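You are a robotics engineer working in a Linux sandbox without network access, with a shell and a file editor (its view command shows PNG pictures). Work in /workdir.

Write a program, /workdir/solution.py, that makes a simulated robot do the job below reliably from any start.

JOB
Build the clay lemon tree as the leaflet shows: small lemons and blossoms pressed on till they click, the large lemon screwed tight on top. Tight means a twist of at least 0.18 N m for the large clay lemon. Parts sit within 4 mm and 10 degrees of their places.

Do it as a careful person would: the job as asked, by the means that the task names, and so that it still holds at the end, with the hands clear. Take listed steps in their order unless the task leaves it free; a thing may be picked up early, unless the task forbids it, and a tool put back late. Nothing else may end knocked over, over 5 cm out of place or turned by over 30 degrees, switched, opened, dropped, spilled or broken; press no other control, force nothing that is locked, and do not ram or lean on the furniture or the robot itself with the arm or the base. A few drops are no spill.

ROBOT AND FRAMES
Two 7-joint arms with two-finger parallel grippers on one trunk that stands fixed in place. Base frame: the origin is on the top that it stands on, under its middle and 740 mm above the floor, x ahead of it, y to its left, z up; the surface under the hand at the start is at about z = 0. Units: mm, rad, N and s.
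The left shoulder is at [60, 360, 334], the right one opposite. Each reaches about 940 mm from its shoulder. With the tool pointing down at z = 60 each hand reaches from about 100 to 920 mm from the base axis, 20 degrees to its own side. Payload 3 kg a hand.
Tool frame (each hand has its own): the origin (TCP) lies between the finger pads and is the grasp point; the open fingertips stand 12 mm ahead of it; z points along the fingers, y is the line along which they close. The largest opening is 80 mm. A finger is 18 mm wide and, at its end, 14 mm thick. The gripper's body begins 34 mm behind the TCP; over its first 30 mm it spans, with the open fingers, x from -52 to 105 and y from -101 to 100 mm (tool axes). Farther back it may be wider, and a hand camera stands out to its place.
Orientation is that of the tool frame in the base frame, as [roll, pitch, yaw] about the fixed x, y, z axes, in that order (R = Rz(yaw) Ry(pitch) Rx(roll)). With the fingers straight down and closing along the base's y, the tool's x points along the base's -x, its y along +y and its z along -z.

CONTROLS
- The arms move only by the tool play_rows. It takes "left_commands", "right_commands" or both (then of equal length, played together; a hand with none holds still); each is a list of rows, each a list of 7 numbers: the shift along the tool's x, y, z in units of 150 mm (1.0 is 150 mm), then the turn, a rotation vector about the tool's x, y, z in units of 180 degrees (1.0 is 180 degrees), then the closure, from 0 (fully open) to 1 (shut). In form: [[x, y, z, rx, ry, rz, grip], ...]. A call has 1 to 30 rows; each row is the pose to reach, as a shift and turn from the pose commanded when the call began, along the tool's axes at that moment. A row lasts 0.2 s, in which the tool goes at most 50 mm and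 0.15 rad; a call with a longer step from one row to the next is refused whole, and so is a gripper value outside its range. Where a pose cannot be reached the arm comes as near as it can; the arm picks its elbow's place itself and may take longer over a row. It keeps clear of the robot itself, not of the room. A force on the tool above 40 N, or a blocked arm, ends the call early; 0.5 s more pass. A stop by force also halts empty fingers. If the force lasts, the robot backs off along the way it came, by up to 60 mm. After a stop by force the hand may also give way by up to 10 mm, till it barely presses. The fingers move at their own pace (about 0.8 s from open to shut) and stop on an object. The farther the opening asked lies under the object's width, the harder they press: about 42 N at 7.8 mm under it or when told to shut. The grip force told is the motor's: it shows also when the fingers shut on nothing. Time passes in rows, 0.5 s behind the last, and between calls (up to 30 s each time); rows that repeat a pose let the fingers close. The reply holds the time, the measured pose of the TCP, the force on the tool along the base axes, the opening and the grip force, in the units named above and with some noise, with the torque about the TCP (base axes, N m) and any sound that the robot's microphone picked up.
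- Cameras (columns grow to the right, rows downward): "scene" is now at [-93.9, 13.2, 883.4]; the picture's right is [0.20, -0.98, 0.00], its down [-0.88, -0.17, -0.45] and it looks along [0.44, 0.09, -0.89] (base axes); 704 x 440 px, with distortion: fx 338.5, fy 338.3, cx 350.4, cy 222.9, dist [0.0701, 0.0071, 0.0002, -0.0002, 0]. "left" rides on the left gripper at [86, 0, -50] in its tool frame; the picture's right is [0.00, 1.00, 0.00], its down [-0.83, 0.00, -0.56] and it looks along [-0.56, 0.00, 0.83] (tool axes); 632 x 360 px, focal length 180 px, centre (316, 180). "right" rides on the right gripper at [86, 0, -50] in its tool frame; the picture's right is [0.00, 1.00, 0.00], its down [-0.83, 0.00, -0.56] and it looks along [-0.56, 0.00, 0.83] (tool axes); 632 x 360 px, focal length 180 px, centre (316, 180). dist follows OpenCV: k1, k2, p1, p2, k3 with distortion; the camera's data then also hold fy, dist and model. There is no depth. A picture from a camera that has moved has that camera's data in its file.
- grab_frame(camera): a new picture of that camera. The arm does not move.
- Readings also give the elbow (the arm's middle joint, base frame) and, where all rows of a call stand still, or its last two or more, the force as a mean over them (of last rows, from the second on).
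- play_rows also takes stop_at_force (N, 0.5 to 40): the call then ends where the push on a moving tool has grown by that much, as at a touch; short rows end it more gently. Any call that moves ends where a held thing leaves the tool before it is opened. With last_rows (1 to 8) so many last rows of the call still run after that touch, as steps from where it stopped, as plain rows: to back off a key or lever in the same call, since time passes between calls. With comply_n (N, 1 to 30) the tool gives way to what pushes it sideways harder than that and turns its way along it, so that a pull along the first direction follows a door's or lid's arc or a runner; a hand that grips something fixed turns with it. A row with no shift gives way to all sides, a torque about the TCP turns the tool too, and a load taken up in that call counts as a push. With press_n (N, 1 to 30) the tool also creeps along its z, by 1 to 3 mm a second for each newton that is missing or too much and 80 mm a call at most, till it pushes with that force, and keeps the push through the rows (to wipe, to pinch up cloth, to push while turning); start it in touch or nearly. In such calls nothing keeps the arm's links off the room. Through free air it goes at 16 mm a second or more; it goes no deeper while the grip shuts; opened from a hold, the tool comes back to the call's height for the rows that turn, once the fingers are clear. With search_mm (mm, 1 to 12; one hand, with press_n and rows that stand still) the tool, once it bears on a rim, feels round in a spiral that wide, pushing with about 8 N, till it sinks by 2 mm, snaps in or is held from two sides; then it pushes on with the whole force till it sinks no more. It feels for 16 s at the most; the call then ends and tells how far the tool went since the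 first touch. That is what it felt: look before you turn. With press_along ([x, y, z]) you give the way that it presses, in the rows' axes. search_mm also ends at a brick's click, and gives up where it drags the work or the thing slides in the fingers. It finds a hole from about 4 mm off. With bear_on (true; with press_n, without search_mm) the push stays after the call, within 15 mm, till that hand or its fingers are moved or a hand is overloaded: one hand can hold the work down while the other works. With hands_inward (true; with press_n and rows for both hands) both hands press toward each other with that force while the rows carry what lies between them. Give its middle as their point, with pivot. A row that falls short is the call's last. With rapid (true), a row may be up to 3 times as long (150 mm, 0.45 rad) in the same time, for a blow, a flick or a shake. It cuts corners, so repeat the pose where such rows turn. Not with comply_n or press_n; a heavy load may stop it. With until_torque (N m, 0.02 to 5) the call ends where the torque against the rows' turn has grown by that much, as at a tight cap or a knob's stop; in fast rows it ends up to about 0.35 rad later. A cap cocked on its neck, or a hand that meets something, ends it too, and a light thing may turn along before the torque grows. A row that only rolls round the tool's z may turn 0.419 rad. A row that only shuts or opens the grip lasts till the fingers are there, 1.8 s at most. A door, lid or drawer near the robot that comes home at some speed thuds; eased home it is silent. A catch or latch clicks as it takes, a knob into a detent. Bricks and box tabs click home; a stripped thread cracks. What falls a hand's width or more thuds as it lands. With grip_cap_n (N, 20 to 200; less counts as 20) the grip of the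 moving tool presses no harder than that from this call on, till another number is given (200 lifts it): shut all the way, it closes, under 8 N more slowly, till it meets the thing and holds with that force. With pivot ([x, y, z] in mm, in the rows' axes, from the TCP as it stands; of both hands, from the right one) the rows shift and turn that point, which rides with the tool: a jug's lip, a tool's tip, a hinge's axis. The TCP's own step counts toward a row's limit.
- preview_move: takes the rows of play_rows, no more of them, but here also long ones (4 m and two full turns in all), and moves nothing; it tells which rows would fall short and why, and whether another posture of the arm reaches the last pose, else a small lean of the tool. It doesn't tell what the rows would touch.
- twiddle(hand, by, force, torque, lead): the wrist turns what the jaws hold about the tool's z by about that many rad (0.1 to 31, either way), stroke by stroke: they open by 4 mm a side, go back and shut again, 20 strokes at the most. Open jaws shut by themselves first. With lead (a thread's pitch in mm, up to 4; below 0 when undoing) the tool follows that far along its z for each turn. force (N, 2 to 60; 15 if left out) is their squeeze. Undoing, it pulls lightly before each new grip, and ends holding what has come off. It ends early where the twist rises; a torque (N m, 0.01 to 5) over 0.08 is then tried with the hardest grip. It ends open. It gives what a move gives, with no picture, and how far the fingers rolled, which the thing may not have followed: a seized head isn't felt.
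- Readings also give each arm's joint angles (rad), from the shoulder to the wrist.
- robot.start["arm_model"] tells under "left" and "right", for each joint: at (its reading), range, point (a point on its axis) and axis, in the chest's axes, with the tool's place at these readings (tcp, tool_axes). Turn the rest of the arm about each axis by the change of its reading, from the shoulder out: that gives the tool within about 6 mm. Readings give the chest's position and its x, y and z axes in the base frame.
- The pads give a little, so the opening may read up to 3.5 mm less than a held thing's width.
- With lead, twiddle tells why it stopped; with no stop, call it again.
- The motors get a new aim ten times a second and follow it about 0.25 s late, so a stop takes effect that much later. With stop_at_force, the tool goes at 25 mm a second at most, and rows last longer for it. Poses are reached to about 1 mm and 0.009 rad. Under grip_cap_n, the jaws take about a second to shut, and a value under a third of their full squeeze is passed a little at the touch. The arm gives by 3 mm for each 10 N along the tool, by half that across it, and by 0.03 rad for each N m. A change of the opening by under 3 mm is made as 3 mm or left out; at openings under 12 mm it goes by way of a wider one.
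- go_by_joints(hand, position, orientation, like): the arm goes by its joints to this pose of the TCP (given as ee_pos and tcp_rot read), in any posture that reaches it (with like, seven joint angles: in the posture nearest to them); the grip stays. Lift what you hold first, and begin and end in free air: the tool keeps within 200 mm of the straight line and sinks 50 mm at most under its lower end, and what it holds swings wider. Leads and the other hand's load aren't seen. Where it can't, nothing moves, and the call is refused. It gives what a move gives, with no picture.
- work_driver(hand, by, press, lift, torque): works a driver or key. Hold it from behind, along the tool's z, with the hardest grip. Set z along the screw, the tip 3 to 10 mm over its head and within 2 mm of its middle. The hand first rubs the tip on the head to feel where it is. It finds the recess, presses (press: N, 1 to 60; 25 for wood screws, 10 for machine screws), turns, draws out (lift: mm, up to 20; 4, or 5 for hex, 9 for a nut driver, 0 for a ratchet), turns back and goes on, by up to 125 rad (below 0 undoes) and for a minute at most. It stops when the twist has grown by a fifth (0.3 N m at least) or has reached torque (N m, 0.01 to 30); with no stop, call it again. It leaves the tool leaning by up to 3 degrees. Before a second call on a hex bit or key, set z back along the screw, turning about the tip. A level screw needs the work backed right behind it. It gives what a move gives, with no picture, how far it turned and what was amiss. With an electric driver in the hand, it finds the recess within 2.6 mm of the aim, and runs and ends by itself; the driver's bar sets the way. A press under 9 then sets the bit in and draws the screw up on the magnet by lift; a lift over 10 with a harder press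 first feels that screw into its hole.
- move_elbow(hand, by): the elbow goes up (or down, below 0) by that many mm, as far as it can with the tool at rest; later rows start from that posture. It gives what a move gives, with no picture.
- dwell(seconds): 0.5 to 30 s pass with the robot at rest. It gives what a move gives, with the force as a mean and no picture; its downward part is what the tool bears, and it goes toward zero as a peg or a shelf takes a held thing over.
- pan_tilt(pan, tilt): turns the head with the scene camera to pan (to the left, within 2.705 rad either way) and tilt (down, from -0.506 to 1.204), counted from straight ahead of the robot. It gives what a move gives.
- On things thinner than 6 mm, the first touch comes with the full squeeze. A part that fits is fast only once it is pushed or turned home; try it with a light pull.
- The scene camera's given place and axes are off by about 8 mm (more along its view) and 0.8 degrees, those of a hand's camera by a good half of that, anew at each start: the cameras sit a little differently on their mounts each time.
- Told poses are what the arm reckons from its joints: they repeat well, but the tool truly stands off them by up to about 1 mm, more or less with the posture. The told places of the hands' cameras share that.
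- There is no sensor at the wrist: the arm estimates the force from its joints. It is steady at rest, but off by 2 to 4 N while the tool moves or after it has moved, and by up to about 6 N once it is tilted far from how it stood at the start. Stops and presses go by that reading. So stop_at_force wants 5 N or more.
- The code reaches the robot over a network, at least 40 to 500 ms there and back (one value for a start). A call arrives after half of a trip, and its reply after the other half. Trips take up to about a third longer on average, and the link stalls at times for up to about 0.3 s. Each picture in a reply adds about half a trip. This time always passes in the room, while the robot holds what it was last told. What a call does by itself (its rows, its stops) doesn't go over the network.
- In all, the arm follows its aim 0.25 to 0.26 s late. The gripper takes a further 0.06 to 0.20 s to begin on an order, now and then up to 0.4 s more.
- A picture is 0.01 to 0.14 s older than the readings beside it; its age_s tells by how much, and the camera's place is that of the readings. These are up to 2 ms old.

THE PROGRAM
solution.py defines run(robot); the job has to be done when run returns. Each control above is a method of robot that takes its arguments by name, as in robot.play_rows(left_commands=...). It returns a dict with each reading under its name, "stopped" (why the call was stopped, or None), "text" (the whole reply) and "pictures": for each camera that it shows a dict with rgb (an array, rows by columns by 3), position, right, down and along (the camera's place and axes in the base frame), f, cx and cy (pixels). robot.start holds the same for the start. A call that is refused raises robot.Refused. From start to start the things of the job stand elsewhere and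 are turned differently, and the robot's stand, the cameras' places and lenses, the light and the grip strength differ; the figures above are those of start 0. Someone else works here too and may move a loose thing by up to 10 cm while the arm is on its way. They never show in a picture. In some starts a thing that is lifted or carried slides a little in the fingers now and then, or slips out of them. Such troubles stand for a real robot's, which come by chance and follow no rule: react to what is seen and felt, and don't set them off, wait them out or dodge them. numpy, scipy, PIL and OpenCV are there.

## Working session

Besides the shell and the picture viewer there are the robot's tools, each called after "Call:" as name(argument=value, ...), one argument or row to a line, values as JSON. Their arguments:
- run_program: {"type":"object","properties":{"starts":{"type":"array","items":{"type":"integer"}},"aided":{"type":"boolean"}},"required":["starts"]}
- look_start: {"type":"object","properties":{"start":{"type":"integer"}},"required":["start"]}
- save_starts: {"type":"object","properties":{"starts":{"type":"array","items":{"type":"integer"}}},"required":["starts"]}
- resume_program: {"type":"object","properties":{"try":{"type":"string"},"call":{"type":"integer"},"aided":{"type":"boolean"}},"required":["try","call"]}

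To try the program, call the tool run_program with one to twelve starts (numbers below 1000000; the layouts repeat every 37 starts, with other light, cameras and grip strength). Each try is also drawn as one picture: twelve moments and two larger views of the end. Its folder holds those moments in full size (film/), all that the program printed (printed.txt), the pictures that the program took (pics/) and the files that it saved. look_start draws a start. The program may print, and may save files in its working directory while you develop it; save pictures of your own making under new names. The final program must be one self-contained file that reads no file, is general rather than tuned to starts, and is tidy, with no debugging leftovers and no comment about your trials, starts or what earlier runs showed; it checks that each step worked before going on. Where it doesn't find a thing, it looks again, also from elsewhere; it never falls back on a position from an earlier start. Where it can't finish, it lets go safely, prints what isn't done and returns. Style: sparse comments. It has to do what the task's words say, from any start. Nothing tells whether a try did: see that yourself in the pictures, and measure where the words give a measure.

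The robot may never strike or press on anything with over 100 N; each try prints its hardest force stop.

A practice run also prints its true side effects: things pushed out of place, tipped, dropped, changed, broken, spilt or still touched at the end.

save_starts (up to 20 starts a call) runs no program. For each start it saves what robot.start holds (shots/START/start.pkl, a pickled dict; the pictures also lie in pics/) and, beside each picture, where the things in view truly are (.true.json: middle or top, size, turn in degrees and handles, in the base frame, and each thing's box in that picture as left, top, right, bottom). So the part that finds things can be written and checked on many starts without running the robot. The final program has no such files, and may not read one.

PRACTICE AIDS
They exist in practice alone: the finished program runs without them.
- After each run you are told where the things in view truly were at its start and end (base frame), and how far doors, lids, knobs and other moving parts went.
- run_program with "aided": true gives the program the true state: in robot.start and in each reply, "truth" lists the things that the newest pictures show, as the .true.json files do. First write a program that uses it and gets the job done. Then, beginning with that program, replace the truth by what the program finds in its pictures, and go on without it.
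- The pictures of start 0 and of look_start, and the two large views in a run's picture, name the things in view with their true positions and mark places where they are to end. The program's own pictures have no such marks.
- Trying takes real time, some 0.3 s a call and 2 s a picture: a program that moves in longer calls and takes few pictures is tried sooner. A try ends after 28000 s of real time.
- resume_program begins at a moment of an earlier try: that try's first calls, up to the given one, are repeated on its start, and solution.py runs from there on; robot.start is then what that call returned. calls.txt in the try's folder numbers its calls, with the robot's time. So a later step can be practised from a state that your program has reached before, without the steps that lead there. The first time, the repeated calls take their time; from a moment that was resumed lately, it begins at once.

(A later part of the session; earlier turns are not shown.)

```bash
cd /workdir && cat src/*.py > solution.py && python -m py_compile solution.py && wc solution.py && awk 'length>120' solution.py | wc -l && ls
```

```text
  2124  13035 106143 solution.py
0
Context 4: dev/sim.py N.. = offline planning run (kinematics only; dev/lay/N.pkl real surveys, else truth); dev/ed.py has sub()/between() edit helpers. trace.py writes ckN.pkl checkpoints.
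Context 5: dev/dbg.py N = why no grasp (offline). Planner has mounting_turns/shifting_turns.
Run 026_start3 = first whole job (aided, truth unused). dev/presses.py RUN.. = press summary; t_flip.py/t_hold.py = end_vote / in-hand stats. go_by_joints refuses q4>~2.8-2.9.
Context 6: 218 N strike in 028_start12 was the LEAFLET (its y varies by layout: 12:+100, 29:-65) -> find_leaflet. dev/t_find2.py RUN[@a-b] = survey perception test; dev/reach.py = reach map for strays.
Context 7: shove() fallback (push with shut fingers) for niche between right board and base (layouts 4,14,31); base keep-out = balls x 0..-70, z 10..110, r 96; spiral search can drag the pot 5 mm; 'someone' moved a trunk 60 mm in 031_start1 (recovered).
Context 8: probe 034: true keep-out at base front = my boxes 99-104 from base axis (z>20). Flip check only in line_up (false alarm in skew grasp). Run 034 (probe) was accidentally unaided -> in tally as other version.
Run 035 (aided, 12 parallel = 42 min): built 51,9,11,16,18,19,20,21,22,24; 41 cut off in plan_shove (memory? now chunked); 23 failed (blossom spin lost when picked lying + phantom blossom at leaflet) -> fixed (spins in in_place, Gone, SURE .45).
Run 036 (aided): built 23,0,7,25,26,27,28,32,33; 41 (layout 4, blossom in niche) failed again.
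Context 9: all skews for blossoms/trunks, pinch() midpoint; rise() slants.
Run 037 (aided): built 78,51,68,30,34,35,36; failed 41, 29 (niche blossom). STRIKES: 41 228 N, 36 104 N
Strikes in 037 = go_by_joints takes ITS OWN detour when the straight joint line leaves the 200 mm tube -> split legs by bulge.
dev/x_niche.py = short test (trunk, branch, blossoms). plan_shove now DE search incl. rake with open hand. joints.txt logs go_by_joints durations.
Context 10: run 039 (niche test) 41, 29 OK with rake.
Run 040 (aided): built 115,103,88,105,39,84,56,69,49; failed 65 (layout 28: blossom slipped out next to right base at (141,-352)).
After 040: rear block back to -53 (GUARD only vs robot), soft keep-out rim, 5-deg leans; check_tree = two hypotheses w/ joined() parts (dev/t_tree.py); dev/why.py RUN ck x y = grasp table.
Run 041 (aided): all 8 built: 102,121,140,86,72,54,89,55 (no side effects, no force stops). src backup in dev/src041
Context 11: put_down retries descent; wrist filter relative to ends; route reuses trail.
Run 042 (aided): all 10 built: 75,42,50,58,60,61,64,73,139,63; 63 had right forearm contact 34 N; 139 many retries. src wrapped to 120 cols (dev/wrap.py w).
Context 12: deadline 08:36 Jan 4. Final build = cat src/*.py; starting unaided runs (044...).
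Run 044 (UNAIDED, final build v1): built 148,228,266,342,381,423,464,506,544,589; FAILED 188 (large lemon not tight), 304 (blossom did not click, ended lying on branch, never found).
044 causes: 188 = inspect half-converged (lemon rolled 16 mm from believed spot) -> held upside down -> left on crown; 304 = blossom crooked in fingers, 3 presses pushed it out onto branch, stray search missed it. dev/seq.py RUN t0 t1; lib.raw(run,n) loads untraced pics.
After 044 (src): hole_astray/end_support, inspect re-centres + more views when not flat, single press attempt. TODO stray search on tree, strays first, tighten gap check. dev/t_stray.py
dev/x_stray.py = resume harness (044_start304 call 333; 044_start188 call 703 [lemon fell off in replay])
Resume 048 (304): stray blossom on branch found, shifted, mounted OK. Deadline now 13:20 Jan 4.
__pycache__
dev
pics
runs
shots
showtruth.py
solution.py
src
start0
```

```bash
cd /workdir && cat src/k_build.py
```

```text
# ---------------------------------------------------------------- building the tree

STEPS = [LONG_TRUNK, BIG_BRANCH, *[LEMON] * 4, *[BLOSSOM] * 4,
         LONG_TRUNK, SMALL_BRANCH, *[LEMON] * 4,
         SHORT_TRUNK, BIG_LEMON]
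# The tilts from which a part settles well when it is let go, each with its cost.
RESTING = {LEMON: ((0, 1), (90, 3)), BIG_LEMON: ((90, 0),), BIG_BRANCH: ((0, 0),), SMALL_BRANCH: ((0, 0),),
           BLOSSOM: ((0, 0), (12, 3), (70, 14), (85, 15), (100, 16)),
           LONG_TRUNK: ((0, 0), (15, 3), (90, 14)), SHORT_TRUNK: ((0, 0), (15, 1), (30, 3), (90, 14))}
PEG_HEIGHT, SQUARE_PART, THREAD_START, TWIST = 11.0, 170.0, 189.0, 0.3


def held_part(arm):
    return replace(arm.held, pose=arm.pose @ arm.held.pose)


def peg_pose(branch, index):
    """The seat of a level branch under the peg's tip, leaning outward as the branch does when it is pressed."""
    seat = branch.shape.pegs[index][1]
    tip = branch.pose @ (seat + Z * PEG_HEIGHT)
    return Pose((*tip[:2], branch.pose.p[2] + seat[2]), turn(np.cross(Z, unit(tip - branch.pose.p)) * deg(3)))


class Builder(Rig):
    def __init__(self, robot):
        super().__init__(robot)
        self.unseen = set()

    @property
    def stack(self):
        return [part for part in self.tree if part.shape not in FRUIT]

    @property
    def top(self):
        return POT_TOP + sum(part.shape.height for part in self.stack)

    def goals(self, shape):
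        if shape in FRUIT:
            branch, colour = self.stack[-1], 'yellow' if shape is LEMON else 'white'
            taken = [part.seat for part in self.tree]
            return [Goal(peg_pose(branch, i), -45 * Z, SPINS, peg=i)
                    for i, (cup, _) in enumerate(branch.shape.pegs) if cup == colour and (branch, i) not in taken]
        heights = sorted({max(self.top, z) for z in (168, 160, 150, 130, 105, 0)})
        return [Goal(self.room.pot.pose @ Pose(Z * z), Z * (z - ROD_TOP - 25),
                     QUARTERS if shape.pegs else SPINS, (z - self.top) / 200 + 5 * (z > self.top + 75))
                for z in ([THREAD_START] if shape is BIG_LEMON else heights)]

    def resting_goals(self, part):
        """Open places to put the part down: upright if it stands well, or else with its top towards an arm."""
        shape, goals = part.shape, []
        for spot, cost in self.free_spots(part):
            towards = min((arm.shoulder - spot for arm in self.arms), key=norm) * (X + Y)
            for tilt, extra in RESTING[shape] + ((np.degrees(part.tilt), 30),) * (not shape.pegs):
                for bearing in SPINS[::3] if tilt else [0.0]:
                    askew = 0.7 * abs(angle(heading(bearing), towards) - 0.8) * (tilt > 50)
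                    goals.append(Goal(rest_pose(shape, spot, tilt, bearing), -50 * Z, SPINS, cost + extra + askew))
        return goals

    # taking

    def go_to_best(self, plan):
        """Brings an arm to the approach pose of the best option that it can get to."""
        for _ in range(8):
            option = plan()
            if option is NOTHING:
                break
            if not option.arm.held and abs(option.arm.gap - option.gap) > 1:
                option.arm.set_gap(option.gap)
            if option.arm.approach(option):
                return option
        return NOTHING

    def go_to_goal(self, arm, goals):
        candidates = placings(arm.held, goals, arm.width + 9)
        option = self.go_to_best(lambda: best_option(arm, candidates, self.obstacles(), arm.load))
        if option is NOTHING:
            raise Trouble(f'the {arm.held.shape.name} cannot be brought to its place in this grasp')
        return option

    def pick(self, part, option):
        arm, view = option.arm, option.arm.look()
        seen = fit(option.part, [view], 0.4, 0.02, 0.05, (3, 2, 1.5),
                   nearby(part, [p for p in self.loose + self.tree if p is not part]))
        shift = seen.centre - option.part.centre
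        least = 0.08 if part.shape is BLOSSOM else 0.3 if part.shape in LEMONS else 0.2
        if seen.score < least or norm(shift) > 4 or end_support(seen, [view]) < -0.85:
            raise Trouble(f'the {part.shape.name} does not lie as it did')
        tool = option.tool.moved(shift * (X + Y))
        if arm.line(tool, 10, 4, stop_at_force=8) and norm(arm.pose.p - tool.p) > 3:
            arm.failed.append(option.tool)
            arm.line(option.above, 15)
            raise Trouble(f'the fingers met something at the {part.shape.name}')
        arm.set_gap(0, grip_cap_n=35 if part.shape is LEMON else 25)
        if not -option.leeway < arm.gap - option.width < 2.5:
            arm.set_gap(option.gap)
            arm.line(option.above, 15)
            raise Trouble(f'the {part.shape.name} is not between the fingers')
        pose = arm.pose.inv() @ seen.pose
        gripped = part.shape.pieces[0][1] if option.width in (part.shape.width, SOCKET) else part.shape.points
        across = (pose @ gripped)[:, 1]
        arm.held, arm.width = Part(part.shape, pose.moved(-Y * (across.min() + across.max()) / 2)), arm.gap
        self.loose.remove(part)
        if arm.line(option.above, 15, stop_at_force=25):
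            raise Trouble(f'the {part.shape.name} did not come up')
        return arm

    def check_hold(self, arm, view, keen=False):
        """Measures how the part sits in the fingers; of a round one, only a slide across the line of sight shows."""
        part = held_part(arm)
        if arm.gap < arm.width - 6:
            raise Trouble(f'the {part.shape.name} has slipped out')
        if part.shape.pegs:
            kept = fit(part, [view], 0.2, 0.01, 0.01, (2, 1.5))
            slid = fit(part, [view], 2.0, 0.15, 0.1, (8, 6, 4, 2.5, 1.5))
            if slid.score > max(0.35, kept.score + (0 if keen else 0.15)):
                arm.held.pose = arm.pose.inv() @ slid.pose
            return
        slid = fit(part, [view], 3.0, 0.01, 0.03, (7, 4, 2.5, 1.5))
        across = unit(np.cross(part.centre - view.pose.p, arm.pose.R[:, 1]))
        slide = (slid.centre - part.centre) @ across
        if slid.score > 0.2 and abs(slide) > part.shape.width / 15:
            arm.held.pose = arm.pose.inv() @ part.pose.moved(across * slide)

    def release(self, arm, above):
        arm.set_gap(arm.width + 9)
        arm.held = None
        arm.line(arm.pose.moved(Z * (above.p - arm.pose.p)), 16)

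    def put_down(self, arm):
        held = arm.held
        option = self.go_to_goal(arm, self.resting_goals(held_part(arm)))
        self.check_hold(arm, arm.look())
        lowest = ((option.tool @ held.pose) @ held.shape.points)[:, 2].min() - self.room.floor(option.part.centre)
        tool = option.tool.moved(-Z * (lowest + 0.5))
        for force in (6, 7, 8):
            if arm.pose.p[2] > tool.p[2] + 5:
                arm.line(tool, 5, stop_at_force=force)
        self.loose.append(held_part(arm))
        self.release(arm, option.above)

    def plan_shift(self, part):
        return plan_transfer(self.arms, part, self.resting_goals(part), self.obstacles(part), shifting_turns(part))

    def plan_mount(self, part, limit=np.inf):
        return plan_transfer(self.arms, part, self.goals(part.shape), self.obstacles(part), mounting_turns(part), limit)

    def shift_one(self, parts):
        """Puts the first of the parts that can be taken down where, and so that, it is easier to take."""
        for part in parts:
            if self.plan_shift(part) is not NOTHING:
                self.inspect(part)
                option = self.go_to_best(lambda: self.plan_shift(part))
                if option is not NOTHING:
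                    self.put_down(self.pick(part, option))
                    return True
        return False

    def shove(self, part):
        """Pushes or rakes a part that cannot be grasped out of its corner."""
        option = self.go_to_best(lambda: plan_shove(self, part))
        if option is not NOTHING:
            arm = option.arm
            arm.failed.append(option.tool)
            with contextlib.suppress(Trouble):
                if not arm.line(option.tool, 10, stop_at_force=8):
                    arm.set_gap(min(option.gap, 0.7 * part.shape.width), grip_cap_n=25)
                    arm.line(option.tool.moved(option.part.pose.p - part.pose.p), 4, stop_at_force=12)
            if arm.gap > 3:
                arm.set_gap(arm.gap + 14)
            part.pose = part.pose.moved((arm.pose.p - option.tool.p) * (X + Y))
            arm.rise(50)
            self.survey()

    def fetch(self, shape):
        """Takes such a part in a grasp that brings it to the tree; one that lies awkwardly is shifted first."""
        for limit in (13, 16) + (np.inf,) * 6:
            parts = sorted((p for p in self.loose if p.shape is shape),
                           key=lambda p: p.tilt + (p.score < 0.35) + self.random.uniform(0, 0.3))
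            if not parts:
                raise Trouble(f'no {shape.name} was found')
            part = next((p for p in parts if self.plan_mount(p, limit) is not NOTHING), parts[0])
            self.inspect(part)
            option = self.go_to_best(lambda: self.plan_mount(part, limit))
            if option is not NOTHING:
                return self.pick(part, option)
            neighbours = sorted(nearby(part, [p for p in self.loose if p not in parts]),
                                key=lambda p: norm(p.centre - part.centre))
            if limit < np.inf:
                self.shift_one([part])
            elif not self.shift_one([part] + [p for p in parts + neighbours if p is not part]):
                self.shove(part)
        raise Trouble(f'no grasp brings the {shape.name} to the tree')

    def clear_around_pot(self):
        """Moves parts away that the grown tree would make hard to take."""
        pot = self.room.pot.pose
        crown = place_balls(pot, balls(lathe([(75, 100), (70, 130), (46, 180)], sides=16), 18))
        for part in sorted(self.loose, key=lambda p: -norm(p.centre - pot.p)):
            if norm((part.centre - pot.p)[:2]) < 200 and part.shape is not BIG_BRANCH:
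                candidates, obstacles = [c for lean in ALL_LEANS for c in grasps(part, lean)], self.obstacles(part)
                limit = min(easiest(self.arms, candidates, obstacles, 9).cost, 9) + 3
                if easiest(self.arms, candidates, np.vstack([obstacles, crown]), limit) is NOTHING:
                    self.shift_one([part])

    # mounting

    def fit_tree(self, view, pot_pose, held):
        """Copies of the pot and the tree with the top branch fitted to the view, their score, and the hub's miss."""
        parts, off_rod = [replace(part) for part in [self.room.pot] + self.tree], 0.0
        move_together(parts, pot_pose)
        for branch in [part for part in self.tree if part.shape.pegs][-1:]:
            crown = [copy for copy, part in zip(parts[1:], self.tree) if branch in (part, part.seat[0])]
            whole, others = joined(crown), [part for part in parts[1:] if part not in crown] + held
            fits = [fit(replace(whole, pose=whole.pose.turned(Z * spin)), [view],
                        (0.5, 0.5, 0.3), 0.06, 0.04, (6, 4, 2, 1.5), others)
                    for spin in deg([0, 9, -9])]
            move_together(crown, max(fits, key=lambda p: p.score).pose)
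            off_rod = norm((crown[0].pose.p - pot_pose.p)[:2])
        return parts, fit(joined(parts), [view], 0.15, 0.001, 0.003, (2, 1.5), held).score, off_rod

    def check_tree(self, view, held=()):
        """Measures the pot and the top branch again; a branch can tip and turn a little on the rod."""
        parts, held = [self.room.pot] + self.tree, list(held)
        pots = [fit(parts[0], [view], (0.15, 0.15, 0.05), 0.001, 0.003, (3, 2, 1.5), self.tree + held),
                fit(joined(parts), [view], (5, 5, 0.05), 0.001, 0.1, (9, 6, 4, 2, 1.5), held)]
        kept, moved = (self.fit_tree(view, pot.pose, held) for pot in pots)
        seen, score, _ = moved if moved[1] > max(kept[1] + 0.12 - 0.05 * (kept[2] - moved[2]), 0.25) else kept
        if score < 0.15:
            raise Trouble('the tree has been moved')
        for part, copy in zip(parts, seen):
            part.pose = copy.pose

    def line_up(self, arm, again=False):
        """Brings the held part over a goal, and tells the goal and the tool pose there after a last look."""
        shape = arm.held.shape
        for _ in range(3):
            goals = self.goals(shape)
            option = self.go_to_goal(arm, goals)
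            view = arm.look()
            self.check_hold(arm, view, again)
            if hole_astray(held_part(arm), view) or arm.held.lies and end_vote(held_part(arm), view) < -0.85:
                arm.held = arm.held.flipped
                raise Trouble(f'the {shape.name} is held the wrong way round')
            self.check_tree(view, [held_part(arm)])
            goal = self.goals(shape)[goals.index(option.goal)]
            pose = goal.pose @ option.goal.pose.inv() @ option.part.pose
            if not shape.pegs:
                now = held_part(arm).pose.R
                pose = Pose(goal.pose.p, swing(now[:, 2], goal.pose.axis) @ now)
            tool = pose @ arm.held.pose.inv()
            if norm(tool.p - option.tool.p) < 5 and norm(turn_of(tool.R @ option.tool.R.T)) < 0.12:
                return goal, tool
        raise Trouble(f'the {shape.name} cannot be brought to the tree in this grasp')

    def lower(self, arm, tool, depth):
        """Lowers the held part over a tip, which it meets that high above the tool pose, till it is there or bears."""
        arm.heard = ''
        if arm.line(tool.moved(Z * (depth + 5)), 12, 1.0, stop_at_force=10):
            raise Trouble(f'the {arm.held.shape.name} met something over the tree')
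        arm.line(tool, 4, stop_at_force=6)

    def press_on(self, arm):
        """One try only: a part that has missed its peg may have turned in the fingers, and is taken afresh."""
        shape, branch = arm.held.shape, self.stack[-1]
        goal, tool = self.line_up(arm)
        seat, above = branch.shape.pegs[goal.peg][1], tool.moved(-goal.way)
        self.lower(arm, tool, (branch.pose @ seat - goal.pose.p)[2] + PEG_HEIGHT)
        arm.push(-Z, 9, 5)
        if arm.pose.p[2] > tool.p[2] + 2.5:
            arm.push(-Z, 9, 2, search_mm=4)
        for force in (13, 18, 23, 28):
            off = arm.pose.p - tool.p
            astray = norm(off[:2]) > 6 or not -14 < off[2] < 4
            if 'snap' in arm.heard or astray or arm.push(-Z, force, 8)['stopped']:
                break
        if 'snap' not in arm.heard:
            deepest = arm.pose
            arm.line(deepest.moved(Z * 20), 15)
            if 'snap' not in arm.heard:
                arm.line(above, 16, stop_at_force=20)
                raise Trouble(f'the {shape.name} did not click')
            arm.line(deepest, 4, stop_at_force=6)
        spin = held_part(arm).pose.R
        self.tree.append(Part(shape, Pose(branch.pose @ seat, swing(spin[:, 2], branch.pose.axis) @ spin),
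                              seat=(branch, goal.peg)))
        self.release(arm, above)

    def slide_on(self, arm):
        shape = arm.held.shape
        for attempt in range(3 if shape.pegs else 1):
            goal, tool = self.line_up(arm, attempt > 0)
            self.lower(arm, tool, ROD_TOP - goal.pose.p[2])
            threaded = tool.p[2] + max(4, SQUARE_PART - goal.pose.p[2])
            if arm.pose.p[2] > tool.p[2] + 4:
                arm.line(tool, 3, stop_at_force=7)
            if arm.pose.p[2] > threaded:
                arm.push(-Z, 8, 3)
            if arm.pose.p[2] > threaded:
                arm.push(-Z, 9, 2, search_mm=4)
            if arm.pose.p[2] < threaded and norm((arm.pose.p - tool.p)[:2]) < 6:
                for _ in range(3):
                    if arm.pose.p[2] > tool.p[2] + 10:
                        arm.line(arm.pose.moved(Z * (tool.p - arm.pose.p)), 4, stop_at_force=7)
                spin, height = held_part(arm).pose.R, THREAD_START if shape is BIG_LEMON else self.top
                self.tree.append(Part(shape, Pose(self.room.pot.pose.p + Z * height, swing(spin[:, 2], Z) @ spin)))
                return self.release(arm, tool.moved(-goal.way))
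            arm.rise((tool.p - goal.way - arm.pose.p)[2], stop_at_force=20)
        raise Trouble(f'the {shape.name} did not go on the rod')

    def push_home(self, seen):
        """Takes hold of the newest part of the tree where it is seen to hang, and pushes it down."""
        candidates, obstacles = [c for lean in LEANS for c in grasps(seen, lean)], self.obstacles(self.tree[-1])
        option = self.go_to_best(lambda: easiest(self.arms, candidates, obstacles))
        if option is not NOTHING:
            arm = option.arm
            if not arm.line(option.tool, 10, stop_at_force=8):
                arm.set_gap(0, grip_cap_n=30)
                arm.push(-Z, 25 if seen.shape in FRUIT else 8, 12)
                arm.set_gap(option.gap)
            arm.line(option.above, 16)

    def in_place(self, views=()):
        """Whether the newest part of the tree is seen in its place; one that hangs too high is pushed home."""
        part, others = self.tree[-1], self.tree[:-1] + [self.room.pot]
        rises = (0, 7) if part.shape in FRUIT + (BIG_LEMON,) else np.arange(0, ROD_TOP - part.pose.p[2], 8)
        guesses = [part.pose.moved(Z * rise).turned(Z * spin) for rise in rises
                   for spin in deg([0, 24, 48] if part.shape is BLOSSOM else [0])]
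        for attempt in range(4):
            views = views if views and not attempt else self.close_views(part.centre)
            fits = [fit(replace(part, pose=pose), views, 1.2, 0.06, 0.1, (4, 2.5, 1.5), others) for pose in guesses]
            seen = max(fits, key=lambda p: p.score + 0.08 * (p is fits[0]))
            if seen.score > 0.2 and norm(seen.centre - part.centre) < 3.5:
                part.pose = seen.pose if part.shape.pegs else part.pose
                return True
            if attempt and seen.score > 0.3:
                self.push_home(seen)
        return False

    def confirm(self, arm):
        """Sees that the newest part stayed on the tree; if it is not seen there, it is looked for elsewhere."""
        self.unseen.discard(self.tree[-1])
        with contextlib.suppress(Trouble):
            view = arm.look()
            if not self.tree[-1].shape.pegs:
                self.check_tree(view)
            if self.in_place([view]):
                return
        part, pot = self.tree.pop(), self.room.pot.pose
        self.loose.append(part)
        self.free_hands()
        self.survey()
        part.pose = self.room.pot.pose @ pot.inv() @ part.pose
        self.loose = [other for other in self.loose
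                      if other.shape is not part.shape or other.lies or norm((other.centre - part.centre)[:2]) > 10]
        if part.shape not in lacking(self.loose + self.tree):
            raise Trouble(f'the {part.shape.name} did not stay on the tree')
        self.tree.append(part)
        if not self.in_place():
            self.unseen.add(part)

    def tighten(self):
        lemon = self.tree[-1]
        for _ in range(3):
            candidates = [Option(0.0, Pose(lemon.pose.p + Z * 35, tool_axes(spin)), -50 * Z, BIG_LEMON.width + 14)
                          for spin in SPINS]
            option = self.go_to_best(lambda: easiest(self.arms, candidates, self.obstacles(lemon)))
            if option is NOTHING:
                break
            arm = option.arm
            arm.heard = ''
            if not arm.line(option.tool, 10, stop_at_force=8):
                for _ in range(6):
                    reply = arm.call('twiddle', hand=arm.name, by=12.0, force=15, torque=TWIST, lead=0.8)
                    if reply['stopped']:
                        break
                arm.set_gap(option.gap)
            arm.rise(50)
            if 'torque asked for' in arm.heard:
                lemon.pose.p[2] = self.top - BIG_LEMON.height
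                return self.confirm(arm)
            self.confirm(arm)
        raise Trouble('the large lemon did not get tight')

    # the whole job

    def free_hands(self):
        for arm in self.arms:
            if arm.held and arm.gap < arm.width - 6:
                arm.held = None
            for _ in range(4):
                if not arm.parked and arm.gaps(arm.q[None], self.obstacles())[0] < 10:
                    arm.rise(25, stop_at_force=15)
            if arm.held:
                self.put_down(arm)

    def persist(self, action, *arguments):
        for attempt in range(10):
            try:
                if attempt:
                    self.free_hands()
                    self.survey()
                return action(*arguments)
            except Trouble as trouble:
                print(f'Trying again: {trouble}')
        raise Trouble('too many tries failed')

    def add(self, shape, count):
        self.shift_one([part for part in self.loose if part.centre[2] > POT_TOP])
        if len(self.tree) < count:
            arm = self.fetch(shape)
            (self.press_on if shape in FRUIT else self.slide_on)(arm)
            self.confirm(arm)
        if shape is BIG_LEMON:
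            self.tighten()

    def build(self):
        self.overview()
        self.measure()
        for count, shape in enumerate(STEPS, 1):
            if shape is BIG_BRANCH:
                self.persist(self.clear_around_pot)
            self.persist(self.add, shape, count)


def run(robot):
    builder = Builder(robot)
    try:
        builder.build()
        unseen = ', '.join(part.shape.name for part in builder.unseen)
        print(f'Not seen in place: {unseen}.' if unseen else 'The lemon tree is built.')
    except Trouble as trouble:
        left = [shape.name for shape in STEPS[len(builder.tree):]] + ['tightening the large lemon']
        print(f'Not finished: {trouble}. Still to do: {", ".join(left)}.')
        with contextlib.suppress(Trouble):
            builder.free_hands()
    for arm in builder.arms:
        with contextlib.suppress(Trouble):
            arm.park()
```

```bash
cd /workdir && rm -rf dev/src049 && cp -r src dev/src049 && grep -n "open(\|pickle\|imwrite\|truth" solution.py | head
```

```text
(no output)
```

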